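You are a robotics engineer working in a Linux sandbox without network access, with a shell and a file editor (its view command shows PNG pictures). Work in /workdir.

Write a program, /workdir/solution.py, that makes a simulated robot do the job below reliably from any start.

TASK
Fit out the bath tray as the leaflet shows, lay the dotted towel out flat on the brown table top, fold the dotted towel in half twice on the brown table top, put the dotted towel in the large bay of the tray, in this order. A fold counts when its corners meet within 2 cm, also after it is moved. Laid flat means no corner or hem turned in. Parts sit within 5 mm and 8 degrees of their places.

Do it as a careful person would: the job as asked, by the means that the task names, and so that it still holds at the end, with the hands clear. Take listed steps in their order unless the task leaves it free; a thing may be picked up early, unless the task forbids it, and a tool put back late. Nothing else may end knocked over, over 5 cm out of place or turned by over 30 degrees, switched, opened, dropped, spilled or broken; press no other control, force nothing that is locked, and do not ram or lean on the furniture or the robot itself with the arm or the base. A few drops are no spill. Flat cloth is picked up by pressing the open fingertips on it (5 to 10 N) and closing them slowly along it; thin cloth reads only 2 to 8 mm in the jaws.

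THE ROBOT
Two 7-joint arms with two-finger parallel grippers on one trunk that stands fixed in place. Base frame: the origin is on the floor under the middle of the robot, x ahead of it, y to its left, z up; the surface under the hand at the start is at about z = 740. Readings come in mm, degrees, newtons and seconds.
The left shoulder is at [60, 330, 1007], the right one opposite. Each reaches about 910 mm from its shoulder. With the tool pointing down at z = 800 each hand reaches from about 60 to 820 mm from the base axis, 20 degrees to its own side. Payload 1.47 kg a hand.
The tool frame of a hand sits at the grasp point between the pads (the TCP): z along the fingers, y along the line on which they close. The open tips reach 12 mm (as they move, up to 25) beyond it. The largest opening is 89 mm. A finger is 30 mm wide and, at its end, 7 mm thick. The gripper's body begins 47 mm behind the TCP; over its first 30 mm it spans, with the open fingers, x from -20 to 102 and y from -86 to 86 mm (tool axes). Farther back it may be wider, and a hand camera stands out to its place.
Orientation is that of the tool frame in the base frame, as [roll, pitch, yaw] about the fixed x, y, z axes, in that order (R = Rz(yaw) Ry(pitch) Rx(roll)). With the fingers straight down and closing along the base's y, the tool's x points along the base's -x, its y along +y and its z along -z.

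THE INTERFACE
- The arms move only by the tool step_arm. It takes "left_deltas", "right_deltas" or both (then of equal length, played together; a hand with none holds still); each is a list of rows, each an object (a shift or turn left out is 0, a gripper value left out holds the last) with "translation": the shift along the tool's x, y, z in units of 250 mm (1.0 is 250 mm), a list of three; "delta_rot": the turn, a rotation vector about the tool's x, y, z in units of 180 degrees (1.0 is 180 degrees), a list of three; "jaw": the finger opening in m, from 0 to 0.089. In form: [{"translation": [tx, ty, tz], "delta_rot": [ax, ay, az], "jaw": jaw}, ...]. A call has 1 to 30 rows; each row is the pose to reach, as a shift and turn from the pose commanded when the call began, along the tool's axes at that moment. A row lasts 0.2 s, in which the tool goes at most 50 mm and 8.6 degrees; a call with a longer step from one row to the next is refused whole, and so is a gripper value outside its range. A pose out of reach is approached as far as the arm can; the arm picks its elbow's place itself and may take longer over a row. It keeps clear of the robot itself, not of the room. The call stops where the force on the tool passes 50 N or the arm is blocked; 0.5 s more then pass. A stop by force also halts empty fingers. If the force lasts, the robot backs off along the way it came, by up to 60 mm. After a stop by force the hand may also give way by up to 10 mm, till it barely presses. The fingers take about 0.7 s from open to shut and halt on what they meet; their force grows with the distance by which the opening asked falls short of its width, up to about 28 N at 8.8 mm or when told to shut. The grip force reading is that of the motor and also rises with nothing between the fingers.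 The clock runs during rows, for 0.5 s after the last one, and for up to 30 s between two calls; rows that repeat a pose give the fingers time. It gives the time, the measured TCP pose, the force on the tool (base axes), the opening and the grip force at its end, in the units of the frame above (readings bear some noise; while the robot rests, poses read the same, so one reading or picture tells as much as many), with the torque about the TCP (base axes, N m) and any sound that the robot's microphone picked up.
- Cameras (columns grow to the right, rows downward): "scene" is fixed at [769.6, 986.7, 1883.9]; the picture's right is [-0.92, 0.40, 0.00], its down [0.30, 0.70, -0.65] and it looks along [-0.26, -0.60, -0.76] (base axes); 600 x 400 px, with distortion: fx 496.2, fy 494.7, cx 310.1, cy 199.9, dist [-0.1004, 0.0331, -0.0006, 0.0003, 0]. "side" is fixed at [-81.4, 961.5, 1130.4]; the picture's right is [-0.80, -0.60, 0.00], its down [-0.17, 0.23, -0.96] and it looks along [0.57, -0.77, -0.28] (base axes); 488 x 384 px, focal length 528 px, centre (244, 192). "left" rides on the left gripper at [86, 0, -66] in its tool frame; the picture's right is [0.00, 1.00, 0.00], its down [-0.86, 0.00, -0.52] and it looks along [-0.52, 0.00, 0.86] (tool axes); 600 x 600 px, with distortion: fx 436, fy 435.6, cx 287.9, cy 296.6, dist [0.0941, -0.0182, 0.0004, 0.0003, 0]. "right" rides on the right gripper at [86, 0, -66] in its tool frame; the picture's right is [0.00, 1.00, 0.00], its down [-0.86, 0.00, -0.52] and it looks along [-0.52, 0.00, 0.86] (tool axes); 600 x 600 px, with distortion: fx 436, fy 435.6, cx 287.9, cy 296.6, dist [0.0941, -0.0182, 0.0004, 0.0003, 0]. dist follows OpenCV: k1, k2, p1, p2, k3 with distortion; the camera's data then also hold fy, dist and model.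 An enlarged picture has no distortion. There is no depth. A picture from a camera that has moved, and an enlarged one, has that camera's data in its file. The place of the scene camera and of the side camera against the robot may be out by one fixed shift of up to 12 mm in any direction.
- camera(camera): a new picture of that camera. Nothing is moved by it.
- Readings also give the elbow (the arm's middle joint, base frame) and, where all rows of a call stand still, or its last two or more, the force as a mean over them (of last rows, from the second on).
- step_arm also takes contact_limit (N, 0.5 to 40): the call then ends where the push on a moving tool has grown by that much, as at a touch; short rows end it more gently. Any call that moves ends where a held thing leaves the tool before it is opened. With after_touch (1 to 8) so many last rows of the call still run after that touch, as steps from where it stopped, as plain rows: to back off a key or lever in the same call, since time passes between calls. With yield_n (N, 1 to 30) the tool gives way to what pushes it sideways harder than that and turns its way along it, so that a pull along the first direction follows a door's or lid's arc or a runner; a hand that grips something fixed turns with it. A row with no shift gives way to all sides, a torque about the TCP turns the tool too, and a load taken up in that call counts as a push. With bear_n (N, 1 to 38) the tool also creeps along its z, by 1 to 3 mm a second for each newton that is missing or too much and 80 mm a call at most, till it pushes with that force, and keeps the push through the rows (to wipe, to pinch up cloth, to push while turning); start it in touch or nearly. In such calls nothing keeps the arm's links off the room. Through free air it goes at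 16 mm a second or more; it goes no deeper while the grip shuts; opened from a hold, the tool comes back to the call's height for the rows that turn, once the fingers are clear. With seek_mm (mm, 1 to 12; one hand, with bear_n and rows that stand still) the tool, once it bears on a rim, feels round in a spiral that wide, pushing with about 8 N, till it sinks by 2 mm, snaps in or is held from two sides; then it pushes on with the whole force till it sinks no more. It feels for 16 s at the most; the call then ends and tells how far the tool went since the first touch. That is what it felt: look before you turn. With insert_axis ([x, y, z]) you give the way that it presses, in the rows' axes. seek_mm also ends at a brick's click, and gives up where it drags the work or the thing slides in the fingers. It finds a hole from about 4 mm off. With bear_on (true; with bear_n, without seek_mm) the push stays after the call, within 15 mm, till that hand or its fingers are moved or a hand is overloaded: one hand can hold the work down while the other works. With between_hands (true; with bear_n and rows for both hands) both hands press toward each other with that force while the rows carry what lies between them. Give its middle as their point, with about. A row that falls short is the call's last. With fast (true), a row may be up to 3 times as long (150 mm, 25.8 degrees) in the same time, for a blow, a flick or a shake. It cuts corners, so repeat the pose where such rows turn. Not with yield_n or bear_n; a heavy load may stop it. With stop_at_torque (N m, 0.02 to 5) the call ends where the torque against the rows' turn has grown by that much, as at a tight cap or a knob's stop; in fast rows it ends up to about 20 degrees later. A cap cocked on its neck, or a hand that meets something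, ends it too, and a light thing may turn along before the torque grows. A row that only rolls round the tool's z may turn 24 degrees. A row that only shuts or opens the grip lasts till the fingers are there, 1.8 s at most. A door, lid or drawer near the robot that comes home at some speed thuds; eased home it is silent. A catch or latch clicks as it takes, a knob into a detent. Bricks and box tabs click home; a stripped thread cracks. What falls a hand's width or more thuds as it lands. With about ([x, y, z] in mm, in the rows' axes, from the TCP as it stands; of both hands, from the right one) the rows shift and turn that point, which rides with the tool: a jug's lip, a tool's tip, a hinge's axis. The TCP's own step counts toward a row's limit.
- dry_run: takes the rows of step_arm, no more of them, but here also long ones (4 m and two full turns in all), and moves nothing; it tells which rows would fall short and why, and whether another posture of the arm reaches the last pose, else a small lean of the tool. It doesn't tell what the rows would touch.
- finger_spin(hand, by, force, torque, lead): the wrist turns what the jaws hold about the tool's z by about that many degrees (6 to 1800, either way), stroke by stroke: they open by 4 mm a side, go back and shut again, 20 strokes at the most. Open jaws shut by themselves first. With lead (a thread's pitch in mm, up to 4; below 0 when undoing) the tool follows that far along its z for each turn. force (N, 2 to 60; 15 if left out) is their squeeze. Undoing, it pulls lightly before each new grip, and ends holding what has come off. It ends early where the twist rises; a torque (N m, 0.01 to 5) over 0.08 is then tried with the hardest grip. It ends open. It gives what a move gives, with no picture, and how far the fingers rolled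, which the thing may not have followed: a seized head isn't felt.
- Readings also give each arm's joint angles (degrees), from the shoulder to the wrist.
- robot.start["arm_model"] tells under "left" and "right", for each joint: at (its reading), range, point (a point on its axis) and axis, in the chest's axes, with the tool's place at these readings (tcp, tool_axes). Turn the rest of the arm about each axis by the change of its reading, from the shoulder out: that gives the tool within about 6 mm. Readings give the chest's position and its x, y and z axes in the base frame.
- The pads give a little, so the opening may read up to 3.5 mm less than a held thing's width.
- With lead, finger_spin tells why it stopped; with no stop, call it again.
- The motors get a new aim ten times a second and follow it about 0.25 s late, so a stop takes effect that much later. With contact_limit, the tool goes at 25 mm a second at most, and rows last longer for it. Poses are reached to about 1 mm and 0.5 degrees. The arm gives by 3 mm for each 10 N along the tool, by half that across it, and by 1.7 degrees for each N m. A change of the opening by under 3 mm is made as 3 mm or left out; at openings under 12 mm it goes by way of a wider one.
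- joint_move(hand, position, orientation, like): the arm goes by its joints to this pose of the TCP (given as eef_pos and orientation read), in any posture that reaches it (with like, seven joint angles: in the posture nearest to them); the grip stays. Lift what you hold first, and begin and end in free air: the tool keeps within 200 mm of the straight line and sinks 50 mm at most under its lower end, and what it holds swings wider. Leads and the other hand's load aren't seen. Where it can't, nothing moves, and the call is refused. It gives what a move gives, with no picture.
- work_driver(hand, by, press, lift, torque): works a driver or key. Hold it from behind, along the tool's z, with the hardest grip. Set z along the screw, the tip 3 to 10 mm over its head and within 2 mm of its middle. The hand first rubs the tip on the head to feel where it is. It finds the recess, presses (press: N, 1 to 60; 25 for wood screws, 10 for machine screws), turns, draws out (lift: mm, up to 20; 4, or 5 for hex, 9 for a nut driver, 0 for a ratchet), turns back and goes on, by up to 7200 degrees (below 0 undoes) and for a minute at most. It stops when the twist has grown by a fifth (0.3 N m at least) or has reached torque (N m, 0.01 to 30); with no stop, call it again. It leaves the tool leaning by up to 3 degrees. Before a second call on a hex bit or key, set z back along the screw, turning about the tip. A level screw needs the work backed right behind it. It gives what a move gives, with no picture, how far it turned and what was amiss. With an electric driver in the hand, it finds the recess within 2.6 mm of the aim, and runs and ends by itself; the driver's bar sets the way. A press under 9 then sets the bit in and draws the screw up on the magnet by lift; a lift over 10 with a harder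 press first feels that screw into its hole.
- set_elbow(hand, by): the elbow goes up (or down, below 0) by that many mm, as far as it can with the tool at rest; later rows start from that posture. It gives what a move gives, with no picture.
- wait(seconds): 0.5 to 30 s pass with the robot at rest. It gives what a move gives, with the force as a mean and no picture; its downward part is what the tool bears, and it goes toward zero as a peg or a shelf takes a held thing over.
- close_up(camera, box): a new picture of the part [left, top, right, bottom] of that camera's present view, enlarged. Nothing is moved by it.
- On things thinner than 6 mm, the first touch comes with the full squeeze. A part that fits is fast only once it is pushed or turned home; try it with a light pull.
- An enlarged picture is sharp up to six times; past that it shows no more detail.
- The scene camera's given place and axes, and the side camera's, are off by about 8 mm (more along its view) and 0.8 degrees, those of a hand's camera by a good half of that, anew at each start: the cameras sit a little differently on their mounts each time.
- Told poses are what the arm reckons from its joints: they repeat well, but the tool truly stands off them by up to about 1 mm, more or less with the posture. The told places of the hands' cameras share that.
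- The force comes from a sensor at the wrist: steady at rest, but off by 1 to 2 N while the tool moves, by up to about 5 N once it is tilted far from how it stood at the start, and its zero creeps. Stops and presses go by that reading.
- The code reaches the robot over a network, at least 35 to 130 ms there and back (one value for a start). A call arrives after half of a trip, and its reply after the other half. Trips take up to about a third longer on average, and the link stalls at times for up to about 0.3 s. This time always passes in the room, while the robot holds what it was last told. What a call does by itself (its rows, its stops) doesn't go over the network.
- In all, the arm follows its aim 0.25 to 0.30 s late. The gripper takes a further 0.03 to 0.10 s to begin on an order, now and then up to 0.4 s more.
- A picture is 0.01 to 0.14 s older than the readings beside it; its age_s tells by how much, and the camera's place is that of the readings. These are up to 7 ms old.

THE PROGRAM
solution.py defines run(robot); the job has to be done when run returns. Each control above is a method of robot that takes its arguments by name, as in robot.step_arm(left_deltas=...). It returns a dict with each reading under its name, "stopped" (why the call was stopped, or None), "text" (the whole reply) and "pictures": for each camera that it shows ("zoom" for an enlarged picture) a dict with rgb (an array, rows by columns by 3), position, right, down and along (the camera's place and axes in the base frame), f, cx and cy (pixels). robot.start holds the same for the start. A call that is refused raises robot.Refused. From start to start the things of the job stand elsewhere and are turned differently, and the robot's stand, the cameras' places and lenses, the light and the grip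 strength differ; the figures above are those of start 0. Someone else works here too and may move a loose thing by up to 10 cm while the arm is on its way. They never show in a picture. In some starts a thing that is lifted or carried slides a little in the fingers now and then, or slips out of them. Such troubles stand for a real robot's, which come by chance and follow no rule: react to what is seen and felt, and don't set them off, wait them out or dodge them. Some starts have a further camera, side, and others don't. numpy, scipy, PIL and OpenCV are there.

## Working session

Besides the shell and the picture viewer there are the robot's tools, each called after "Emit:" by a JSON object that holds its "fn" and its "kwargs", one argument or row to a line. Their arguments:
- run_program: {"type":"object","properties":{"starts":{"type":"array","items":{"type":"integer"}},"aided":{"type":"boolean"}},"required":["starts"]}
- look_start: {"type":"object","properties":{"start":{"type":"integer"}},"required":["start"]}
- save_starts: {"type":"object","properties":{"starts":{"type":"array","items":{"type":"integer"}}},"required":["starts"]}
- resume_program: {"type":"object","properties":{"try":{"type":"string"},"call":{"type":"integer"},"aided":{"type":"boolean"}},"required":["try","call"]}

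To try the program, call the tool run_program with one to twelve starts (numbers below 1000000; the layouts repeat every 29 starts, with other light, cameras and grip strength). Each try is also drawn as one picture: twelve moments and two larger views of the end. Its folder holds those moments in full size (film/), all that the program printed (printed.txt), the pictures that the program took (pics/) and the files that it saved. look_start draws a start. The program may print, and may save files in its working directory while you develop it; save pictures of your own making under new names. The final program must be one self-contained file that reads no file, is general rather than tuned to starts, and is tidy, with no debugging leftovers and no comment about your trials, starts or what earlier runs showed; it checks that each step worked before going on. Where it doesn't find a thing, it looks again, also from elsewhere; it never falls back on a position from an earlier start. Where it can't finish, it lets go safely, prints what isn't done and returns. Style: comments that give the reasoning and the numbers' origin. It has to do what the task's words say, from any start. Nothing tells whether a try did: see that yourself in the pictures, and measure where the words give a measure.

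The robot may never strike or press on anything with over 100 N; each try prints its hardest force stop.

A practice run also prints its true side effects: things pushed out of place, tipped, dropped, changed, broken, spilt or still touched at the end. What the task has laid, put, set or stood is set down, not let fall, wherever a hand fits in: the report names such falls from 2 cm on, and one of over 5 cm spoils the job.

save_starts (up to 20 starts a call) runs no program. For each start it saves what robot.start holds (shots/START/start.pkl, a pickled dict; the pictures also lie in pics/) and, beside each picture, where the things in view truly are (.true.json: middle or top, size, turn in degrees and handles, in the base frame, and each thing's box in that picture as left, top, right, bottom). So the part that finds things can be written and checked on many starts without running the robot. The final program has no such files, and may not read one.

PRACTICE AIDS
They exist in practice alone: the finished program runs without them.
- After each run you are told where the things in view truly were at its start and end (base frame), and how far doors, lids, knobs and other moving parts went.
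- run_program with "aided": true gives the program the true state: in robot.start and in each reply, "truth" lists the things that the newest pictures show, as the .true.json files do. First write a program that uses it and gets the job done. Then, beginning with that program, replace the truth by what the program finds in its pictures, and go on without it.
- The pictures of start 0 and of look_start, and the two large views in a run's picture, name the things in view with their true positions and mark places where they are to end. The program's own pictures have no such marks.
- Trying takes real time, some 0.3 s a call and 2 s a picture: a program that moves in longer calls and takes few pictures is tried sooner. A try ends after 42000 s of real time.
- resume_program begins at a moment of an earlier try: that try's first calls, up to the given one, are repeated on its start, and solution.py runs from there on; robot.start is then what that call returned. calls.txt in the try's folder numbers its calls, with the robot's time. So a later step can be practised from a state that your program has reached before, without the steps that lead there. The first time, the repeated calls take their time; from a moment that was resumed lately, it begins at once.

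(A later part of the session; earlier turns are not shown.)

```bash
cd /workdir && cat src/h_towel.py
```

```text
# ---------------------------------------------------------------------------------------------
# Handling cloth
# ---------------------------------------------------------------------------------------------

LAYER = 1.9             # the cloth's thickness, as the fingertips feel it
BITE = 36.0             # how far in from a corner the inner finger comes down
AHEAD, LEFTWARD = np.eye(2)


def fingertips(pose):
    """The middle of the shut fingers' ends (30 by 14), at the height of their lowest edge."""
    axes = tool_axes(pose)
    return pose[:3] + axes[:, 2] * tip_length(0) - UP * (abs(axes[2, :2]) @ [15, 7])


def tip_pose(hand, point, heading, lean=(0, 0)):
    """The pose with the shut fingertips at this point, turned and leant as the arm needs it."""
    pose = np.array([*point, heading, *lean], float)
    roll, outward = wrist_roll(hand, pose), unit(pose[:2] - shoulder(hand)[:2])
    pose[3] += SIDE[hand] * (np.clip(roll, -158, 158) - roll)
    for _ in range(20):
        pose[:3] += point - fingertips(pose)
        spare = spare_reach(hand, pose)
        if 7 < spare < 500:
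            break
        pose[4:] += 2 * outward * np.sign(100 - spare)
    return pose


def pad_end(pose, opening, side):
    """The lower edge of the pad that stands to this side."""
    axes = tool_axes(pose)
    return pose[:3] + axes @ [0, np.sign(axes[:2, 1] @ side) * opening / 2, tip_length(opening)]


def arms_meet(poses, margin=0):
    """Seen from above, a wrist has to stay 130 from the other forearm, and the hands 8 apart."""
    wrists = {hand: (pose[:3] - 247 * tool_axes(pose)[:, 2])[:2] for hand, pose in poses.items()}
    arms = min(norm(np.linspace(wrists[hand], shoulder(hand)[:2]) - wrists[OTHER[hand]]).min()
               for hand in SIDE)
    hands = clearance(poses['left'], 30, np.vstack(hand_parts(poses['right'], 30)), floor=False)
    return min(arms - 130, hands - 8) < margin


def lean_apart(poses, hands):
    """Lean these hands to their own sides, about their fingertips, till the arms are clear."""
    poses = dict(poses)
    for hand in list(hands) * 14:
        pose = poses[hand]
        if -SIDE[hand] * pose[5] > 34 or not arms_meet(poses):
            break
        poses[hand] = tip_pose(hand, fingertips(pose), pose[3], pose[4:] - [0, 3 * SIDE[hand]])
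    return poses


def kept_apart(ways):
    """The same ways, with the hands leaning apart wherever two come close."""
    if len(ways) == 1:
        return ways
    stages = [lean_apart(zip(ways, poses), SIDE) for poses in zip(*ways.values())]
    return {hand: [stage[hand] for stage in stages] for hand in ways}


class Pinch:
    """A hand's way to take cloth, with the jaws closing along the tip's inward way.

    The inner finger comes down `bite` in from the edge and stays, while the outer one sweeps
    the edge up to it. `facing` is the side to which the hand's camera looks.
    """

    def __init__(self, hand, tip, facing, bite=BITE):
        self.hand, self.tip, self.facing, self.bite = hand, tip, facing, bite
        self.opening = bite + 10
        point = at_height(tip.bite(bite - self.opening / 2), TABLE)
        heading = in_range(hand, [*point, angle_of(tip.inward) + 90 * facing, 0, 0])[3]
        self.pose = tip_pose(hand, point, heading)
        self.hover = tip_pose(hand, point + 140 * UP, heading)
        self.inward = toward(self.pose[3] - 90 * facing)
        # Lifting straight up would drag the towel along.
        self.lifted = tip_pose(hand, point + [*(self.opening / 2 + 12) * self.inward, 24], heading)
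        self.strain = norm(self.pose[4:])
        # On which side of the jaws, along the tool's x, a true corner's long hem comes out.
        self.long_side = 0 if tip.hems is None else -np.sign(toward(self.pose[3]) @ tip.hems[0])


class ClothHands:
    """Looks at the towel, takes it, carries it and lets go of it."""

    def __init__(self, cell):
        self.cell = cell
        self.centre = None      # about where the towel is
        self.outline = None     # as the last overview showed it
        self.holds = {}         # by hand: the pinch with which it has the towel

    # Looking -----------------------------------------------------------------------------------

    def find(self):
        cell = self.cell
        for lookouts in (LOOKOUTS, MORE_LOOKOUTS):
            if len(cell.heap) == 0:
                cell.note_heap([view for hand in SIDE for view in cell.scan(hand, lookouts)])
        if len(cell.heap) == 0:
            raise Trouble('the towel was not found')
        self.centre, cell.heap = np.median(cell.heap, 0)[:2], np.empty((0, 3))

    def overview(self, height, hand='left'):
        """See the whole towel from above, with a hand that holds nothing."""
        cell = self.cell
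        if self.centre is None:
            self.find()
        if hand in self.holds or not self.holds and self.centre[1] < -180:
            hand = 'right'
        if OTHER[hand] not in self.holds:
            cell.park(OTHER[hand])
        for _ in range(3):
            # Aimed short of the middle, as the fingers fill the picture's lowest third.
            point = at_height(self.centre - 0.22 * height * AHEAD, TABLE)
            view = cell.look_at(hand, point, height, 180, 10)
            cloth = Cloth(view, self.centre, 330, covers=cell.hand_parts(OTHER[hand]))
            if cloth.area < 5000:
                self.centre = None
                raise Trouble('the towel is no longer where it was')
            last, self.centre, self.outline = self.centre, cloth.box().mean(0), cloth.outline
            if self.holds or not cloth.cut.any() or norm(self.centre - last) < 15:
                break
        return cloth

    def aim(self, pinch, leeway):
        """Go over the place and look again; a single corner is measured anew from there."""
        cell, hand, tip = self.cell, pinch.hand, pinch.tip
        self.make_room(hand, pinch.pose, pinch.hover)
        cell.travel(hand, pinch.hover, OPEN)
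        cloth = Cloth(cell.look(hand), tip.place, 110, covers=cell.hand_parts(OTHER[hand]))
        for seen in cloth.tips() if pinch.bite == BITE else ():
            shift = norm(seen.place - tip.place)
            if shift < leeway and seen.inward @ tip.inward > 0.6:
                aimed = Pinch(hand, seen, pinch.facing)
                better = seen.hems is not None or tip.hems is None or shift > 10
                return aimed if better and self.can_pinch(aimed) else pinch
        near = cloth.outline[~cloth.cut & (norm(cloth.outline - tip.place) < 70)]
        if len(near) == 0 or np.quantile(cKDTree(self.outline).query(near)[0], 0.6) > leeway / 2:
            raise Trouble('the towel has moved')
        return pinch

    # Taking and letting go ---------------------------------------------------------------------

    def is_clear(self, hand, way, opening):
        points = self.cell.obstacles()
        return (all(reachable(hand, pose) for pose in way)
                and all(clearance(pose, opening, points) > 2 for pose in way[::-1]))

    def first_clear(self, plans, opening=10):
        for ways in map(kept_apart, plans):
            if all(self.is_clear(hand, way, opening) for hand, way in ways.items()):
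                return ways
        raise Trouble('there is no room to lay the towel')

    def can_pinch(self, pinch):
        return (pinch.strain < 9 and pinch.pose[0] > self.cell.table_edge
                and self.is_clear(pinch.hand, [pinch.hover, pinch.pose], pinch.opening))

    def fitting(self, hand, tip, facing, bite=BITE):
        """The pinch at this tip, a little askew if there is no room for it otherwise."""
        pinches = [Pinch(hand, Tip(tip.place, toward(angle_of(tip.inward) + skew)), facing, bite)
                   for skew in (0, 10, -10, 20, -20, 30)]
        return next(filter(self.can_pinch, pinches), pinches[0])

    def make_room(self, hand, *way):
        """Get the other hand out of the way of these poses: it parks, or leans if it has cloth."""
        cell, other = self.cell, OTHER[hand]
        for pose in way:
            poses = {hand: pose, other: cell.pose(other)}
            if other in self.holds and arms_meet(poses):
                leant = lean_apart(poses, [other])[other]
                cell.move(self.first_clear({other: [shifted(leant, rise * UP)]}
                                           for rise in (0, 20, 40)))
            elif other not in self.holds and arms_meet(poses, 35):
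                cell.park(other)

    def touch(self, hand, pose, opening, height):
        """Feel down toward a pose from that far above; gives it as it is at the first touch."""
        cell = self.cell
        cell.move({hand: shifted(pose, height * UP)}, opening=opening)
        cell.glide({hand: shifted(pose, -5 * UP)}, step=4, contact_limit=3)
        return lifted_to(pose, cell.place(hand)[2] + 0.3 * max(cell.force(hand)[2], 0))

    def close_on(self, pinch):
        """Press the open fingertips down, shut them slowly and lift what they have."""
        cell, hand, widest = self.cell, pinch.hand, pinch.opening
        self.make_room(hand, pinch.pose, pinch.lifted)
        pose = self.touch(hand, pinch.pose, widest, 20 if pinch.tip.score > 0.6 else 45)
        anchor = pad_end(pose, widest, pinch.inward)
        gap = np.clip(pad_end(pose, widest, -pinch.inward)[2] - TABLE - 1, 0, 9) * pinch.tip.free

        def standing(opening):
            """The inner finger on the cloth, and the hand leant till the outer meets the table."""
            lean = np.degrees(gap / (max(opening, 0.3 * widest) + 7)) * pinch.inward
            leant = pose + [0, 0, 0, 0, *lean]
            return shifted(leant, anchor - pad_end(leant, opening, pinch.inward))

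        if gap > LAYER:
            anchor = pad_end(self.touch(hand, standing(widest), widest, 6), widest, pinch.inward)
        openings = np.r_[widest, np.linspace(widest, 0, int(widest / 6) + 2), 0, 0]
        # Arm and pads give 0.45 mm a newton, so 3.5 mm past the first touch press with 8 N. The
        # fingers are a row late, and a row that moved them alone would wait for them.
        path = [shifted(standing(opening), (0.4 * (row % 2) - 3.7) * UP)
                for row, opening in enumerate([widest, *openings[:-1]])]
        cell.play({hand: path}, openings)
        cell.glide({hand: pinch.lifted}, step=15)
        if self.has_cloth(hand):
            self.holds[hand] = pinch

    def has_cloth(self, hand):
        return 1.0 < self.cell.opening(hand) < 22

    def take(self, *pinches):
        """Pinch with one hand after the other; one that misses looks and tries again."""
        if not all(map(self.can_pinch, pinches)):
            raise Trouble('the hands cannot take the towel where it lies')
        for pinch in pinches:
            for leeway in (25, 50, 50):
                if pinch.hand not in self.holds:
                    self.close_on(self.aim(pinch, leeway))
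            if pinch.hand not in self.holds:
                raise Trouble(f'the {pinch.hand} hand does not get hold of the towel')

    def carry(self, ways, step=30):
        self.cell.move(ways, step=step)
        if not all(map(self.has_cloth, self.holds)):
            raise Trouble('the towel slipped out')

    def let_go(self, hand, outward, floor=TABLE, reach=24):
        """Open, and lay the end that stood in the jaws over outward, as the cloth keeps a bend.

        The inner finger stays at first, then swings round the bend so as not to drag, and pats
        the end down at `reach` from there.
        """
        cell, pose = self.cell, self.cell.pose(hand)
        root = at_height(fingertips(pose), floor)
        openings = np.array([10, 20, 30, 30])
        marks = [(0, 7), *zip(openings / 2, [8] * 4), (15, 18),
                 *zip(15 + reach * np.array([0.6, 0.9, 1]), (18, 10, 0))]
        points = [root + [*out * outward, rise] for out, rise in marks]
        # Close to the leaflet the hand leans away from it, and at worst leaves the swing out.
        way = self.first_clear(({hand: [tip_pose(hand, point, pose[3], (lean, 0))
                                        for point in points[:count]]}
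                                for count in (9 if reach else 6, 6) for lean in (0, 10, 20, 30)),
                               30)[hand]
        self.make_room(hand, way[0])
        if norm(pose - way[0]) > 4:
            cell.glide({hand: way[0]})
        cell.play({hand: way[1:5]}, openings)
        self.holds.pop(hand, None)
        if way[6:]:
            cell.glide({hand: way[5:]}, step=6, contact_limit=5)
        cell.move({hand: [backed_off(cell.pose(hand), 40), backed_off(way[3], 100)]})

    # Smoothing ---------------------------------------------------------------------------------

    def iron(self, edges, top=TABLE + LAYER, depth=55):
        """Flatten what is curled or turned over at these hands' edges, whose top is that high.

        It is a pinch played backward: the inner finger holds the cloth down `depth` in, while
        the outer one skims outward, rising a little to lift a hook over, and pats the very edge.
        """
        cell = self.cell
        ahead = np.r_[depth - 20, depth - 20, np.linspace(depth - 20, 2, int(depth / 8)), 2, 2, 2]
        openings = depth - 7 - ahead        # the finger's end is 7 thick
        heights = np.interp(ahead, (2, 11, 23, 40), (2, 5, 3.5, 3))
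        heights[-2:] = -4

        def way(hand, edge, facing, tilt):
            pin = at_height(edge.bite(depth), top - 2.5)
            heading = in_range(hand, [*pin, angle_of(edge.inward) + 90 * facing, 0, 0])[3]
            upright = tip_pose(hand, at_height(edge.bite(depth / 2), top), heading,
                               tilt * toward(heading))
            poses = []
            for opening, height in zip(np.r_[openings[0], openings[:-1]], np.r_[3, heights[:-1]]):
                lean = min((height + 1) / (opening + 7), 0.14)
                pose = upright.copy()
                pose[4:] -= (np.degrees(lean) + upright[4:] @ edge.inward) * edge.inward
                lift = 7 * max(lean, 0) + 15 * abs(tool_axes(pose)[2, 0])
                poses.append(shifted(pose, pin + lift * UP - pad_end(pose, opening, edge.inward)))
            return [shifted(poses[0], 7 * UP), *poses, shifted(poses[-1], 15 * UP)]

        ways = {}
        for hand, edge in edges.items():
            options = [way(hand, edge, facing, tilt) for tilt in (0, 8, -8) for facing in (1, -1)]
            options.sort(key=lambda each: 20 * norm(each[-1][4:]) + abs(each[0] - cell.pose(hand))[3])
            clear = [each for each in options if self.is_clear(hand, each[::len(each) - 2], depth - 9)]
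            if clear:
                ways[hand] = clear[0]
        together = len(ways) == 2 and not arms_meet({hand: way[0] for hand, way in ways.items()})
        for group in [ways] if together else [{hand: ways[hand]} for hand in ways]:
            for hand, poses in group.items():
                self.make_room(hand, poses[0])
                cell.travel(hand, shifted(poses[0], 45 * UP), openings[0])
            cell.move({hand: poses[0] for hand, poses in group.items()}, step=25)
            cell.play(group, np.r_[openings[0], openings, openings[-1]])
            cell.move({hand: shifted(poses[-1], 80 * UP) for hand, poses in group.items()})

    def point_at(self, hand, corner):
        """Bring the shut fingers over the cloth inside a corner; gives the pose that is on it."""
        cell, point = self.cell, at_height(corner.bite(34), TABLE)
        for spin, lean in itertools.product((90, 135, 45, 0), (0, 12, 24)):
            headings = [in_range(hand, [*point, heading, 0, 0])[3]
                        for heading in angle_of(corner.inward) + spin + np.array([0, 180])]
            for heading in sorted(headings, key=lambda heading: abs(heading - cell.pose(hand)[3])):
                pose = tip_pose(hand, point, heading, -lean * corner.inward)
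                if self.is_clear(hand, [pose], 25):
                    self.make_room(hand, pose)
                    cell.travel(hand, shifted(pose, 60 * UP), 0)
                    return pose
        raise Trouble(f'the {hand} hand cannot get at a corner')

    def slide(self, corners, shifts):
        """Press these hands' fingertips on near corners, and take the top layer through shifts."""
        cell, ways = self.cell, {}
        for hand, corner in corners.items():
            pose = self.touch(hand, self.point_at(hand, corner), 0, 20)
            marks = np.repeat([(0, 0), *shifts[hand]], 2, 0)    # 2 mm past the touch are 4 N
            ways[hand] = [shifted(pose, [*shift, -2]) for shift in marks]
            ways[hand].append(shifted(ways[hand][-1], 16 * UP))
        cell.move(ways, step=9)
        cell.move({hand: shifted(way[-1], 75 * UP) for hand, way in ways.items()})
```

```bash
cd /workdir && cat src/i_fold.py
```

```text
# ---------------------------------------------------------------------------------------------
# Spreading, folding and stowing the towel
# ---------------------------------------------------------------------------------------------

# A fold's arc: how far along and how high, as shares of the whole way, and the angle at which
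# the side hem then leaves the jaws. It stays under the half circle, so that it pulls nothing.
ARC = np.array([(0.15, 0.19, 45), (0.32, 0.36, 75), (0.5, 0.45, 100), (0.72, 0.32, 130),
                (0.9, 0.14, 160), (1, 0, 180)])
TRAIL_ANGLES = (90, 100, 130, 165, 180)


def trail(end, forward, drop, drag):
    """Points for the fingertips that lay down cloth which hangs `drop` below them.

    Its lower end lands while the hand is already moving on, so it trails and is not tucked under.
    """
    marks = ((drop + drag + 25, drop + 35), (0.8 * drop + 0.9 * drag, 0.8 * drop),
             (0.42 * drop + 0.6 * drag, 0.38 * drop), (30 + 0.2 * drag, 27), (0, 7))
    return [at_height(end - back * forward, TABLE + height) for back, height in marks]


def corner_way(hand, heading, points, edges):
    """Poses through these points, from this heading on, with the tool's x along the edges."""
    way = []
    for point, edge in zip(points, edges):
        down = unit(edge * edge[2] - UP)
        pose = pose_from(point, np.array([edge, np.cross(down, edge), down]).T, heading)
        heading = pose[3]
        way.append(tip_pose(hand, point, heading, pose[4:]))
    return way


def pad_edges(across, forward, angles, tilt=0.7):
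    """How the pads' lower edge has to run for a held corner to stay smooth: at 45 to both hems.

    One hem goes `across` to the other hand; the other leaves at these angles from `forward`,
    downward at 90 and backward at 180. A shorter `forward` or a lesser tilt spares the wrist.
    """
    return unit([[*across - cos * forward, tilt * sin] for cos, sin in toward(angles)])


def mirrored(tip, target):
    """A tip as it lies once it is folded over onto the target."""
    forward = unit(target - tip.place)
    return Tip(target, tip.inward - 2 * forward * (tip.inward @ forward))


def fold_way(pinch, other, target, floor, tilt):
    """Poses that take a pinch over the arc, with a hem spanned from it to the other pinch."""
    tip = pinch.tip
    start, end = tip.bite(pinch.bite), mirrored(tip, target).bite(pinch.bite)
    forward, across = unit(end - start), other.tip.place - tip.place
    across = unit(across - forward * (across @ forward))
    points = at_height(start + ARC[:, :1] * (end - start), floor + 7 + ARC[:, 1] * norm(end - start))
    slant = (tip.inward @ across) / (tip.inward @ forward)      # 1 at a corner, 0 square on a hem
    edges = pad_edges(across, slant * forward, ARC[:, 2], slant * tilt)
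    facing = np.sign(tool_axes(pinch.pose)[:2, 0] @ across)
    return corner_way(pinch.hand, pinch.pose[3], points, facing * edges)


def by_hands(frame, wanted):
    """These corners of the frame, the near and then the far ones, each by the hand on its side."""
    for pair in sorted({k // 2 for k in wanted}):
        yield {('right', 'left')[k % 2]: frame[k] for k in wanted if k // 2 == pair}


class Folder(ClothHands):
    """Each step looks first, does one thing, and gives the step that is to follow.

    The towel is laid out beside the tray with its long hems across. Its far half is folded
    toward the robot and then its left half to the right, so that all corners end near right.
    """

    def __init__(self, cell):
        super().__init__(cell)
        self.shunned = []       # places where pinching has led nowhere
        self.kept = []          # pinches that were kept from one laying down to the next
        self.touch_ups = []     # what has been tried since the towel was last laid or folded
        self.targets = []       # the corners on which the last fold was to come down
        self.corner = self.find_room()

    def tray_side(self):
        return self.cell.things[TRAY].skin[:, 1].max()

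    def find_room(self):
        """Where the flat towel's far right corner had best be, for the hands to do both folds."""
        nearest = np.array([self.cell.table_edge + SHORT, self.tray_side()])
        points = self.cell.obstacles()[::2]
        tree = cKDTree(points[points[:, 2] < TABLE + 30, :2])

        def room(corner):
            inwards = toward([45, -45, 145, 225])
            tips = list(map(Tip, corner + grid((-SHORT, 0), (0, LONG)), inwards))
            tips += [tips[1], Tip(corner - (SHORT / 2 + 22) * AHEAD, LEFTWARD)]
            pinches = list(map(Pinch, ('right', 'left') * 3, tips, (-1, 1, 1, -1, 1, 1)))
            poses = [pinch.pose for pinch in pinches] + [pinches[4].hover]
            towel = corner + grid(np.linspace(-SHORT, 0, 30), np.linspace(0, LONG, 30))
            gaps = [clearance(pose, BITE + 10, points) for pose in poses]
            gaps += [505 - spare_reach(pinch.hand, pinch.pose) for pinch in pinches]
            gaps += [2 * (corner[0] - nearest[0]), 2 * tree.query(towel)[0].min()]
            strain = sum(pinch.strain for pinch in pinches)
            return -np.exp(-np.array(gaps) / 10).sum() - strain / 15 - corner[0] / 80

        return max(nearest + grid(range(5, 110, 6), range(45, 200, 10)), key=room)

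    # Spreading ---------------------------------------------------------------------------------

    def promise(self, pinch):
        tried = sum(norm(place - pinch.tip.place) < 40 for place in self.shunned)
        return pinch.tip.score - 0.4 * tried

    def merit(self, pair):
        """How much two pinches promise: most do two true corners with a long hem between them."""
        left, right = (self.cell.pose(pinch.hand) if pinch.hand in self.holds else pinch.pose
                       for pinch in pair)
        line = (left - right)[:2]
        swing = wrap(angle_of(line) - 90)
        if norm(line) < 170 or abs(swing) > 120:
            return -np.inf
        merit = min(norm(line), 300) / 600 - abs(swing) / 900 - 0.8 * (norm(line) > LONG + 10)
        for pinch in pair:
            if pinch.hand not in self.holds:
                tip, to_other = pinch.tip, -SIDE[pinch.hand] * unit(line)
                merit += self.promise(pinch)
                if tip.hems is not None:
                    merit += (tip.hems @ to_other > 0.85) @ [0.5, -0.3]
                # Turning to the hang should not wind the cloth round.
                twist = wrap(angle_of(tip.inward) - angle_of(to_other))
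                merit -= abs(pinch.pose[3] - 180 * SIDE[pinch.hand] - swing - twist) / 600
        return merit

    def choose(self, tips):
        """Pinches for the empty hands; a single one if no two hands can take it at once."""
        options = {}
        for hand in SIDE:
            pinches = (Pinch(hand, tip, facing) for tip in tips for facing in (1, -1))
            options[hand] = ([self.holds[hand]] if hand in self.holds
                             else list(filter(self.can_pinch, pinches)))
        best = max(itertools.product(*options.values()), key=self.merit, default=None)
        if best and self.merit(best) > -1:
            # The near one first: it can then lean out from under the other's forearm.
            return sorted((pinch for pinch in best if pinch.hand not in self.holds),
                          key=lambda pinch: pinch.pose[0])
        singles = options['left'] + options['right']
        if self.holds or not singles:
            raise Trouble('the towel offers no place to take it by')
        return [max(singles, key=self.promise)]

    def stretch(self):
        """Hang the towel between the hands and part them till it is taut; gives the span."""
        cell = self.cell
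        poses = {hand: cell.pose(hand) for hand in SIDE}
        left, right = (fingertips(pose) for pose in poses.values())
        apart, swing = norm((left - right)[:2]), wrap(angle_of(left - right) - 90)
        span = min(apart - 10, 330)
        start, top = (left + right) / 2, at_height(self.corner + [-260, LONG / 2], TABLE + 330)
        ways = {hand: [] for hand in SIDE}
        for share, rise in ((0, 0.25), (0.25, 0.65), (0.5, 0.9), (0.75, 1), (1, 1)):
            middle = start + (top - start) * [share, share, rise]
            half = toward(90 + (1 - share) * swing) * (apart + rise * (span - apart)) / 2
            for hand, pose in poses.items():
                heading = pose[3] + share * (180 * SIDE[hand] - pose[3])
                ways[hand].append(tip_pose(hand, middle + [*SIDE[hand] * half, 0], heading))
        self.carry(kept_apart(ways), 45)
        cell.glide({hand: shifted(way[-1], [0, SIDE[hand] * (440 - span) / 2, 0])
                    for hand, way in ways.items()}, step=5, contact_limit=2.5)
        return norm(fingertips(cell.pose('left')) - fingertips(cell.pose('right')))

    def lay(self, span, drop, drag, facings=None):
        """Go from the hang down and ahead to where the far hem is to lie."""
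        def ways(hand, shift):
            side = SIDE[hand]
            end = self.corner + shift + [-0.7 * BITE, 0.7 * BITE + span * (side > 0)]
            # Dragging draws the near hem out; the hands keep 180 from the robot's middle.
            points = trail(end, AHEAD, drop, min(drag, end[0] - drop - 205))
            for swing, lean in itertools.product((1, 0.6), (0, 12, 24)):    # away from the leaflet
                edges = np.eye(3)[[0] * len(points)]
                if facings:
                    edges = facings[hand] * pad_edges(-side * LEFTWARD, swing * AHEAD, TRAIL_ANGLES)
                way = corner_way(hand, 180 * side, points, edges)
                way[2:] = [tip_pose(hand, point, pose[3], pose[4:] + lean * AHEAD)
                           for point, pose in zip(points[2:], way[2:])]
                if self.is_clear(hand, way, 14):
                    yield way

        shifts = ([0, 0], [-8, 10], [10, -10], [-16, 25], [30, 0], [-30, 45], [-45, 70])
        plans = ({hand: next(ways(hand, shift), None) for hand in SIDE} for shift in shifts)
        self.carry(self.first_clear(plan for plan in plans if all(plan.values())), 35)

    def lay_open(self, span):
        """Lay it by a diagonal or a short hem, so that its other two corners lie open.

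        By a diagonal, the half that hung toward the robot ends on top. The hand whose long hem
        runs along that half keeps its hold, and the other is to take that hem's far end.
        """
        keeper, drop = 'right', LONG - 25
        if span > LONG - 50:
            keeper, drop = min(('right', 'left'), key=lambda hand: self.holds[hand].long_side), 245
        self.lay(span - 10, drop, min(self.corner[0] - self.cell.table_edge - drop - 50, 30))
        pinch, freed = self.holds[keeper], [OTHER[keeper]]
        if pinch.tip.hems is None and span < 430 or self.kept.count(pinch) == 2:
            freed.append(keeper)
        self.kept.append(pinch)
        self.shunned = [self.cell.place(freed[0])[:2]]
        for hand in freed:
            self.let_go(hand, SIDE[hand] * LEFTWARD)

    def draw_out(self, hand):
        """Lift the towel with one hand, and lay it down at its full length along the table."""
        cell = self.cell
        if self.holds.pop(OTHER[hand], None):
            cell.grip(OPEN, OTHER[hand])
        cell.park(OTHER[hand])
        pose, outward = cell.pose(hand), SIDE[hand] * LEFTWARD
        roll = np.clip(wrist_roll(hand, pose), -150, 150)

        def with_roll(point):
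            heading = angle_of(point - shoulder(hand)) + SIDE[hand] * (180 + roll)
            return tip_pose(hand, point, heading)

        end = np.array([self.corner[0] - 190, self.tray_side() + 330]) + 235 * outward
        ways = self.first_clear({hand: list(map(with_roll, trail(end, outward, 390, drag)))}
                                for drag in (20, -50, -110))
        cell.travel(hand, with_roll(at_height(fingertips(pose), TABLE + 430)))
        self.carry(ways, 45)
        self.centre = end - 210 * outward
        self.let_go(hand, outward)

    def put_down(self):
        """Leave the towel to the hand that more surely has a corner."""
        self.draw_out(max(self.holds, key=lambda hand: self.holds[hand].tip.score))

    def spread(self, corners=()):
        """Take the towel by two points and lay it down anew; the span tells which they were."""
        cell = self.cell
        tips = [Tip(corner.bite(max(corner.missing - 3, 0)), corner.inward) for corner in corners]
        pinches = self.choose(tips or self.overview(520).tips())
        self.shunned += [pinch.tip.place for pinch in pinches]
        self.take(*pinches)
        self.shunned, self.touch_ups = [], []
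        self.centre = self.corner + [-SHORT / 2, LONG / 2]
        facings = {hand: pinch.long_side or np.sign(
            cell.axes(hand)[:, 0] @ (cell.place(OTHER[hand]) - cell.place(hand)))
            for hand, pinch in self.holds.items()}
        span = self.stretch() if len(self.holds) == 2 else 0
        # Between the jaws a short hem spans about 270, a long one 360 and a diagonal 440.
        if 320 < span < 400:
            self.lay(span - 1, SHORT - 0.7 * BITE, 100, facings)
            for hand, side in SIDE.items():
                self.let_go(hand, unit(AHEAD + side * LEFTWARD))
            return self.smooth
        if span > 235:
            self.lay_open(span)
        else:
            self.put_down()
        return self.spread

    def smooth(self):
        """See to the corners and pull out wrinkles; fold the towel once it lies flat."""
        cloth, done = self.overview(520), self.touch_ups
        frame = cloth.frame()
        turned_in = [k for k in range(4) if frame[k].missing > 7.5]
        slacks = [SHORT, SHORT, LONG, LONG] - cloth.sides()
        if slacks.max() > 50 or cloth.area < 0.88 * LONG * SHORT:
            return self.spread
        if turned_in and all(done.count(k) < 2 for k in turned_in):
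            done += turned_in
            for corners in by_hands(frame, turned_in):
                self.iron(corners, depth=np.clip(40 + 2 * max(
                    corner.missing for corner in corners.values()), 55, 95))
        elif turned_in or slacks[:2].max() > 18 or cloth.area < 0.95 * LONG * SHORT:
            # What strokes don't bring out is tucked under; taken by its near hem, it turns over.
            return self.spread(frame[:2])
        elif slacks[2:].max() > 10 and done.count('tug') < 3:
            done.append('tug')
            right, left = frame[:2] if slacks[2] > slacks[3] else frame[2:]
            # 10 mm past taut and back, so that the cloth does not snap back.
            pulls = np.outer(slacks[2:].max() + [10, 3], unit(left.place - right.place)) / 2
            self.slide({'right': right, 'left': left}, {'right': -pulls, 'left': pulls})
        else:
            pinches = [self.fitting('right', frame[2], 1), self.fitting('left', frame[3], -1)]
            self.fold(pinches, [corner.place for corner in frame[:2]], 1)
            return self.fold_again
        return self.smooth

    # Folding -----------------------------------------------------------------------------------

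    def fold(self, pinches, targets, layers):
        """Take an end by two places and lay them over onto the same two of the other end."""
        floor = TABLE + layers * LAYER
        ways = self.first_clear({pinch.hand: fold_way(pinch, other, target, floor, tilt)
                                 for pinch, other, target in zip(pinches, pinches[::-1], targets)}
                                for tilt in (0.7 / layers, 0.3 / layers, 0))
        self.take(*pinches)
        self.carry(ways)
        self.centre = self.centre + (targets[0] - pinches[0].tip.place) / 4
        self.targets, self.touch_ups = targets[:3 - layers], []
        ends = {pinch.hand: mirrored(pinch.tip, target) for pinch, target in zip(pinches, targets)}
        for pinch in pinches[::-1]:
            self.let_go(pinch.hand, -ends[pinch.hand].inward, floor, SWING * (pinch.bite - 12))
        self.iron(ends, floor + layers * LAYER, pinches[0].bite + 28)

    def true_up(self, cloth, layers):
        """See that the corners on top lie flat on their targets; tells if anything was done."""
        corners, frame = cloth.corners(), cloth.frame()
        for hand, target, outer in zip(('right', 'left'), self.targets, frame):
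            near = [each for each in corners if norm(each.place - target) < 40]
            if not near and hand not in self.touch_ups:
                self.touch_ups.append(hand)
                self.iron({hand: outer}, TABLE + 2 * layers * LAYER, 90)
                return True
        return False

    def fold_again(self):
        """Fold the strip's left end over: its two corners in one hand, its crease in the other."""
        cloth = self.overview(440)
        if np.abs(cloth.sides() - np.repeat((SHORT / 2, LONG), 2)).max() > 30:
            return self.unfold
        if self.true_up(cloth, 1):
            return self.fold_again
        frame = cloth.frame()
        # The crease stands up as a loop and so seems displaced; the corners tell where it is.
        right, left = frame[0].place, frame[1].place
        along, across = unit(right - left), toward(angle_of(right - left) + 90)
        pinches = [self.fitting('right', frame[1], 1, 44),
                   self.fitting('left', Tip(left + 140 * across, along), -1, 38)]
        self.fold(pinches, [right - 3 * along, right + 145 * across - 3 * along], 2)
        return self.stow

    def unfold(self):
        """A pinch with both fingers on the cloth takes the top layer alone; the rest falls open."""
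        corner = self.overview(440).frame()[0]
        self.take(Pinch('right', Tip(corner.bite(30), corner.inward, free=0), -1, 44))
        self.put_down()
        return self.spread

    def stow(self):
        """Take all layers at the open end, and trail it into the bay over the tray's far wall."""
        cell, cloth = self.cell, self.overview(340)
        if np.abs(cloth.sides() - np.repeat((SHORT / 2, LONG / 2), 2)).max() > 30:
            return self.unfold
        if self.true_up(cloth, 2):
            return self.stow
        cell.park('left')
        cell.view_tray()
        tray, hem = cell.things[TRAY], cloth.middle(0, 2)
        floor = tray.world(BAY_FLOOR)
        pinch = Pinch('right', hem, 1, STOW_BITE)
        way = [tip_pose('right', at_height(hem.bite(depth), TABLE + height), pinch.pose[3])
               for depth, height in ((80, 110), (130, 200), (130, 300))]
        marks = ((150, 295), (155, 180), (90, 145), (10, 80), (-30, 35), (pinch.bite - 108, 14))
        way += [tip_pose('right', floor + tray.axes @ [ahead, 0, height], wrap(tray.yaw) - 270)
                for ahead, height in marks]
        ways = self.first_clear([{'right': way}])
        self.take(pinch)
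        self.carry(ways)
        self.centre = floor[:2]
        self.let_go('right', -tray.axes[:2, 0], floor[2] + 3 * LAYER, 24 * SWING)
        end = Tip(tray.world(BAY_FLOOR - [103, 0, 0])[:2], tray.axes[:2, 0])
        self.iron({'right': end}, floor[2] + 4 * LAYER, 90)
        return self.inspect

    def inspect(self):
        cloth = self.overview(340, 'right')
        return None

    def recover(self):
        """Let go of what lies on the table, lay down what still hangs, and draw back."""
        cell = self.cell
        self.holds = {hand: pinch for hand, pinch in self.holds.items() if self.has_cloth(hand)}
        for hand in SIDE:
            if cell.place(hand)[2] < TABLE + 80:
                self.holds.pop(hand, None)
                cell.grip(30, hand)
                cell.glide({hand: lifted_to(cell.pose(hand), TABLE + 150)})
        if self.holds:
            self.put_down()
        for hand in SIDE:
            cell.park(hand)
        cell.straighten()

    def run(self, step=None):
        step, repeats = step or self.spread, 0
        with contextlib.suppress(Trouble):
            self.recover()
        for _ in range(ROUNDS):
            try:
                following = step()
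            except Trouble as trouble:
                print(f'Trying again: {trouble}.')
                following, repeats = step, repeats + 3
                with contextlib.suppress(Trouble):
                    self.recover()
            if following is None:
                return
            repeats = repeats + 1 if following == step else 0
            step = following if repeats < 10 else self.spread
        raise Trouble('the towel is not done')


ROUNDS = 30
STOW_BITE = 60
SWING = 1
```

```bash
cd /workdir && cat src/g_cloth.py src/a_rig.py
```

```text
# ---------------------------------------------------------------------------------------------
# Reading the towel
#
# Its dots stand in 30 rows parallel to the short hems, 13.7 apart both ways, every other row set
# off by half. Places on the cloth are (along the long hem, along the short hem) from a corner.
# A fold cuts through dots and a hem never does, which tells a corner from a mere point.
# ---------------------------------------------------------------------------------------------

LONG, SHORT = 410.0, 320.0
HALF_PITCH = 6.83
GLARE = 1.5             # by how much the white cloth's outline seems to lie outside its hem


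class CornerPattern:
    """The dots round a corner; the row along its short hem is a full one or an offset one."""

    def __init__(self, offset):
        steps = grid(range(-3, 10, 2), range(10))
        steps = steps[((steps[:, 0] // 2 + steps[:, 1] + offset) % 2 == 1) & (steps.sum(1) < 11)]
        dots = HALF_PITCH * steps[np.argsort(steps.max(1) + steps.sum(1) / 2)]
        self.dots = dots[dots.min(1) > 0]
        self.left_out = dots[(dots[:, 0] > 0) & (dots[:, 1] == 0)][:2]  # the hem would cut them
        self.beyond = dots[(dots[:, 0] < 0) & (dots[:, 1] > 0)][:5]

    def carry(self, found, places):
        """Where places on the cloth lie, going by the nearest of the dots found so far."""
        known = np.c_[self.dots[:found.shape[1]], np.ones(found.shape[1])]
        shares = []
        for place in places:
            weights = np.exp(-norm(known[:, :2] - place) / 9)
            shares.append([*place, 1] @ np.linalg.pinv(known * weights[:, None]) * weights)
        return np.array(shares) @ found

    def hems(self, found):
        """What a millimetre along either hem comes to on the table."""
        known = self.dots[:found.shape[1]]
        return np.linalg.pinv(known - known.mean(0)) @ found


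class Tip:
    """A place to take the towel by. A true corner has `hems`: its long and its short one's way."""

    def __init__(self, place, inward, hems=None, score=1.0, free=1.0):
        self.place, self.inward, self.hems = place, unit(inward), hems
        self.score = score      # how surely it is a corner
        self.free = free        # the share of bare table round it
        self.missing = 0.0      # by how much the cloth falls short of it

    def bite(self, depth):
        return self.place + depth * self.inward


class Cloth:
    """The towel as one view shows it."""

    def __init__(self, view, centre, radius, z=TABLE + 3, covers=()):
        self.plan = plan = Plan(view, centre[:2] - radius, centre[:2] + radius, z, 0.6, covers)
        dots = dots_of(plan).astype(np.uint8)
        self.dots = plan.low + cv2.connectedComponentsWithStats(dots)[3][1:] * plan.step
        near = plan.seen & (cv2.distanceTransform(1 - dots, cv2.DIST_L2, 3) * plan.step < 13)
        red, blue = np.moveaxis(plan.tones[..., :2] + plan.tones[..., 2:], -1, 0)
        brightest = cv2.dilate(blur(blue, 1), disc(6 / plan.step))
        self.white = near & (blue > np.maximum(brightest - 0.5, 0.3))
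        self.mask = self.white | near & (blur(blue - red, 1) > 0.45)
        solid = cv2.morphologyEx(self.mask.astype(np.uint8), cv2.MORPH_CLOSE, disc(3))
        contours, _ = cv2.findContours(cv2.morphologyEx(solid, cv2.MORPH_OPEN, disc(3)),
                                       cv2.RETR_EXTERNAL, cv2.CHAIN_APPROX_NONE)
        contour = max(contours, key=cv2.contourArea, default=np.zeros((1, 1, 2), np.int32))
        self.area = cv2.contourArea(contour) * plan.step ** 2
        self.outline = plan.low + contour[:, 0] * plan.step
        inner_sight = cv2.erode(plan.seen.astype(np.uint8), disc(5), borderValue=0)
        self.cut = self.share(inner_sight, self.outline[None])[0] < 0.5

    def share(self, mask, points):
        return sample(mask.astype(np.float32), (points - self.plan.low) / self.plan.step)

    def match(self, pattern):
        """Try every three neighbouring dots as the first three of a corner.

        The pattern has to go on from them inward, and to end at both hems with a white margin.
        """
        tree = cKDTree(self.dots)
        near = tree.query(self.dots, 7)[1]
        found = np.vstack([self.dots[near[:, [0, *pair]]]
                           for pair in itertools.permutations(range(1, 7), 2)])
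        fit, weights = 0, 1 / pattern.dots[3:].sum(1)
        for place, weight in zip(pattern.dots[3:], weights / weights.sum()):
            guess = pattern.carry(found, [place])
            miss, index = tree.query(guess)
            found = np.hstack([found, np.where(miss[..., None] < 4.5, self.dots[index], guess)])
            fit = fit + weight * np.clip(1.4 - miss[:, 0] / 4, 0, 1)

        def beside_hems(mask, inset, line):
            return np.minimum(*[self.share(mask, pattern.carry(found, places)).mean(1)
                                for places in (grid([inset], line), grid(line, [inset]))])

        margin = beside_hems(self.white, 2.0, np.arange(3, 46, 2))
        free = beside_hems(self.plan.seen & ~self.mask, -5, np.arange(0, 30, 2))
        left_out = self.share(self.white, pattern.carry(found, pattern.left_out + [0, 2])).mean(1)
        goes_on = (tree.query(pattern.carry(found, pattern.beyond))[0] < 3).mean(1)
        hems = pattern.hems(found[:, :7])
        most, least = np.linalg.svd(hems, compute_uv=False).T
        regular = np.clip(2 * least - 0.6, 0, 1) * np.clip(4.6 - 3 * most, 0, 1)
        scores = fit * regular * margin * (0.5 + 0.5 * left_out) * np.minimum(1.2 - goes_on, 1)
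        places = pattern.carry(found, [(0, 0)])[:, 0]
        return [Tip(places[k], hems[k].sum(0), unit(hems[k]), scores[k], free[k])
                for k in np.flatnonzero(scores > 0.62)]

    def corners(self):
        """The true corners that lie open, on the table or on other cloth; the surest first."""
        corners = []
        if len(self.dots) > 12:
            matches = self.match(CornerPattern(0)) + self.match(CornerPattern(1))
            for corner in sorted(matches, key=lambda corner: -corner.score - corner.free):
                if all(norm(corner.place - other.place) > 20 for other in corners):
                    corners.append(corner)
        return corners

    def tips(self):
        """Corners that can be taken alone, then the outline's other sharp points."""
        tips = [corner for corner in self.corners() if corner.free > 0.8]
        arms = unit([np.roll(self.outline, way * 42, 0) - self.outline for way in (1, -1)])
        inward = unit(arms.sum(0))
        convex = self.share(self.mask, (self.outline + 8 * inward)[None])[0] > 0.5
        whole = ~(self.cut | np.roll(self.cut, 20) | np.roll(self.cut, -20))
        sharpness = np.where(convex & whole, (arms[0] * arms[1]).sum(1), -1)
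        for k in np.argsort(-sharpness)[:np.sum(sharpness > -0.75)]:
            if all(norm(self.outline[k] - other.place) > 30 for other in tips):
                tips.append(Tip(self.outline[k], inward[k], score=0.2 + 0.2 * sharpness[k]))
        return tips

    def box(self):
        """The corners of the least rectangle round it: near right, near left, far right, far left."""
        points = cv2.boxPoints(cv2.minAreaRect(self.outline.astype(np.float32))).astype(float)
        return np.array([max(points, key=lambda point: point @ way) for way in grid((-1, 1), (-1, 1))])

    def frame(self):
        """The same four as the hems give them, whatever has become of the corners themselves.

        Each is where the two sides' lines cross, fitted over 90 mm beside what is missing.
        """
        box, frame = self.box(), []
        for k, corner in enumerate(box):
            axes = unit(box[[k ^ 1, k ^ 2]] - corner)
            local, fits = (self.outline - corner) @ axes.T, []
            start = np.clip(1.5 * norm(local).min() + 8, 30, 90)
            for along, across in (local.T, local.T[::-1]):
                side = (abs(along - start - 45) < 45) & (across < 0.5 * along + 10)
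                fits.append(np.polyfit(along[side], across[side], 1) if side.sum() > 30 else (0, 30))
            (slope_a, offset_a), (slope_b, offset_b) = fits
            crossing = np.linalg.solve([[-slope_a, 1], [1, -slope_b]], [offset_a, offset_b])
            frame.append(Tip(corner + (crossing + GLARE) @ axes, axes.sum(0)))
            frame[k].missing = norm(self.outline - frame[k].place).min()
        return frame

    def middle(self, first, second):
        """The middle of the side between two corners of the frame, facing the opposite one."""
        places = np.array([corner.place for corner in self.frame()])
        middle = places[[first, second]].mean(0)
        return Tip(middle, places.mean(0) - middle)

    def sides(self):
        """The lengths of the frame's right, left, near and far side."""
        places = np.array([corner.place for corner in self.frame()])
        return norm(places[[0, 1, 0, 2]] - places[[2, 3, 1, 3]])
"""Fit out the bath tray, lay the dotted towel flat, fold it twice and stow it in the tray.

Everything is found with the two hand cameras: the fixed cameras stand anywhere in the room
and are often hidden by the arms. Lengths are in mm, angles in degrees, forces in N, and
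places are in the base frame unless a comment says otherwise.
"""
import contextlib
import itertools

import cv2
import numpy as np
from scipy.optimize import least_squares
from scipy.spatial import cKDTree
from scipy.spatial.transform import Rotation

TABLE = 740.0                       # height of the table top, from the robot's description
SIDE = {'left': 1, 'right': -1}     # sign of y on each arm's own side
OTHER = {'left': 'right', 'right': 'left'}
UP = np.array([0.0, 0.0, 1.0])
OPEN = 89.0                         # the largest finger opening


class Trouble(Exception):
    """A step did not work; the caller looks again and tries anew."""


# ---------------------------------------------------------------------------------------------
# Geometry
# ---------------------------------------------------------------------------------------------

def norm(vector):
    return np.linalg.norm(vector, axis=-1)


def unit(vector):
    vector = np.asarray(vector, float)
    return vector / (norm(vector)[..., None] + 1e-12)


def angle_of(vector):
    return np.degrees(np.arctan2(vector[1], vector[0]))


def toward(angle):
    """The level unit vector(s) at this angle from the base's x."""
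    return np.stack([np.cos(np.radians(angle)), np.sin(np.radians(angle))], -1)


def wrap(angle, period=360):
    return (angle + period / 2) % period - period / 2


def turn(vector):
    """Rotation matrix for a rotation vector in degrees."""
    return cv2.Rodrigues(np.radians(np.asarray(vector, float)))[0]


def at_height(xy, z):
    """Level point(s), or the x and y of 3-D ones, put at height z."""
    xy = np.asarray(xy, float)[..., :2]
    return np.concatenate([xy, np.broadcast_to(z, xy.shape[:-1])[..., None]], -1)


def grid(*axes):
    return np.stack(np.meshgrid(*axes, indexing='ij'), -1).reshape(-1, len(axes)).astype(float)


# ---------------------------------------------------------------------------------------------
# The arms
#
# A pose is [x, y, z, heading, lean x, lean y]. The heading is the direction of the tool's -x
# (the way the hand camera looks) with the fingers down; the lean then tips the fingers toward
# the base's x and y. Headings are not wrapped: they follow the last joint through its range.
# ---------------------------------------------------------------------------------------------

def tool_axes(pose):
    return turn([pose[5], -pose[4], 0]) @ turn(UP * pose[3]) @ np.diag([-1.0, 1.0, -1.0])


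def pose_from(place, axes, near):
    """The pose with these tool axes whose heading is within half a turn of `near`."""
    lean = unit(axes[:2, 2]) * np.degrees(np.arccos(np.clip(-axes[2, 2], -1, 1)))
    heading = angle_of(-turn([-lean[1], lean[0], 0]) @ axes[:, 0])
    return np.array([*place, near + wrap(heading - near), *lean])


def shifted(pose, shift):
    return np.array([*(np.asarray(pose[:3]) + shift), *pose[3:]])


def lifted_to(pose, z):
    return np.array([pose[0], pose[1], z, *pose[3:]])


def tip_length(opening):
    """How far the tips reach past the TCP: they swing on 55 mm links, from 12 (open) to 25."""
    return np.sqrt(55 ** 2 - (opening / 2 - 9) ** 2) - 30


def shoulder(hand):
    return np.array([60.0, SIDE[hand] * 330.0, 1007.0])


def wrist_roll(hand, pose):
    """About the last joint's angle; it is 0 with the camera on the side away from the shoulder."""
    return SIDE[hand] * (pose[3] - angle_of(pose[:3] - shoulder(hand))) - 180


def in_range(hand, pose):
    """The same pose, with the heading that lies within the last joint's one turn."""
    pose = np.array(pose, float)
    roll = wrist_roll(hand, pose)
    pose[3] += SIDE[hand] * (wrap(roll) - roll)
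    return pose


def spare_reach(hand, pose):
    """How much farther the arm could stretch.

    From arm_model: the wrist's centre lies 247 behind the TCP and 76 to the shoulder's side of
    the tool's axis, and upper arm and forearm are 649 long together.
    """
    along = tool_axes(pose)[:, 2]
    back = shoulder(hand) - (pose[:3] - 247 * along)
    return 649 - norm(back - 76 * unit(back - along * (back @ along)))


def reachable(hand, pose):
    """Neither stretched out nor folded up, and 10 degrees short of the last joint's stops."""
    return 5 < spare_reach(hand, pose) < 505 and abs(wrist_roll(hand, pose)) < 165


class Arms:
    """Moves the hands through poses and keeps the latest readings."""

    def __init__(self, robot):
        self.robot = robot
        self.readings = robot.start

    def call(self, control, **arguments):
        try:
            reply = getattr(self.robot, control)(**arguments)
        except self.robot.Refused as refusal:
            raise Trouble(f'{control} was refused: {refusal}') from refusal
        if 'left_eef_pos' in reply:
            self.readings = reply
        return reply

    def place(self, hand):
        return np.array(self.readings[hand + '_eef_pos'])

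    def axes(self, hand):
        angles = self.readings[hand + '_orientation']
        return Rotation.from_euler('xyz', angles, degrees=True).as_matrix()

    def opening(self, hand):
        return self.readings[hand + '_gripper_width']

    def force(self, hand):
        return np.array(self.readings[hand + '_contact_force'])

    def pose(self, hand):
        roll = self.readings[hand + '_joint angles'][6]
        near = angle_of(self.place(hand) - shoulder(hand)) + SIDE[hand] * (180 + roll)
        return pose_from(self.place(hand), self.axes(hand), near)

    def row(self, hand, pose, opening):
        axes = self.axes(hand)
        spin = Rotation.from_matrix(axes.T @ tool_axes(pose)).as_rotvec() / np.pi
        row = {'translation': ((pose[:3] - self.place(hand)) @ axes / 250).tolist(),
               'delta_rot': spin.tolist()}
        if opening is not None:
            row['jaw'] = float(opening) / 1000
        return row

    def play(self, paths, openings, **options):
        """Run one pose a row, 30 rows a call; gives the reason if the robot stopped early."""
        for first in range(0, len(openings), 30):
            part = slice(first, first + 30)
            rows = {hand + '_deltas': [self.row(hand, *aim)
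                                       for aim in zip(path[part], openings[part])]
                    for hand, path in paths.items()}
            stopped = self.call('step_arm', **rows, **options)['stopped']
            if stopped:
                return stopped
        return None

    def glide(self, ways, step=45.0, opening=None, **options):
        """Move each hand in straight lines through its poses, the hands keeping in step.

        A row may go 50 mm and 8.6 degrees; the rest is room for the gap between the measured
        and the commanded pose.
        """
        ways = {hand: np.vstack([self.pose(hand), way]) for hand, way in ways.items()}
        legs = np.diff(list(ways.values()), axis=1)
        counts = np.maximum(norm(legs[..., :3]) / step,
                            (abs(legs[..., 3]) + norm(legs[..., 4:])) / 7.7).max(0)
        marks = np.concatenate([[0], np.cumsum(np.floor(counts) + 1)])
        ticks = np.arange(1, marks[-1] + 1)
        paths = {hand: np.stack([np.interp(ticks, marks, column) for column in way.T], 1)
                 for hand, way in ways.items()}
        return self.play(paths, [opening] * len(ticks), **options)

    def move(self, ways, **options):
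        """Glide, and insist on arriving."""
        stopped = self.glide(ways, **options)
        if stopped:
            raise Trouble(f'the move was stopped: {stopped}')
        for hand, way in ways.items():
            if norm(np.atleast_2d(way)[-1, :3] - self.place(hand)) > 12:
                raise Trouble(f'the {hand} hand fell short')

    def by_joints(self, hand, pose):
        """Go to a pose, or stay at it, with the elbow upright over the shoulder."""
        angles = Rotation.from_matrix(tool_axes(pose)).as_euler('xyz', degrees=True)
        bearing = -SIDE[hand] * angle_of(pose[:3] - shoulder(hand))
        self.call('joint_move', hand=hand, position=pose[:3].tolist(), orientation=angles.tolist(),
                  like=[float(bearing), -20, 0, 110, 0, 70, float(wrist_roll(hand, pose))])

    def mind_elbow(self, hand):
        """As the hand turns, its elbow drifts sideways and down, toward whatever stands there."""
        aside = toward(angle_of(self.place(hand) - shoulder(hand)) + 90)
        if abs((self.readings[hand + '_elbow'] - shoulder(hand))[:2] @ aside) > 120:
            with contextlib.suppress(Trouble):
                self.call('set_elbow', hand=hand, by=300)

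    def grip(self, opening, *hands):
        self.call('step_arm', **{hand + '_deltas': [{'jaw': opening / 1000}] for hand in hands})
```

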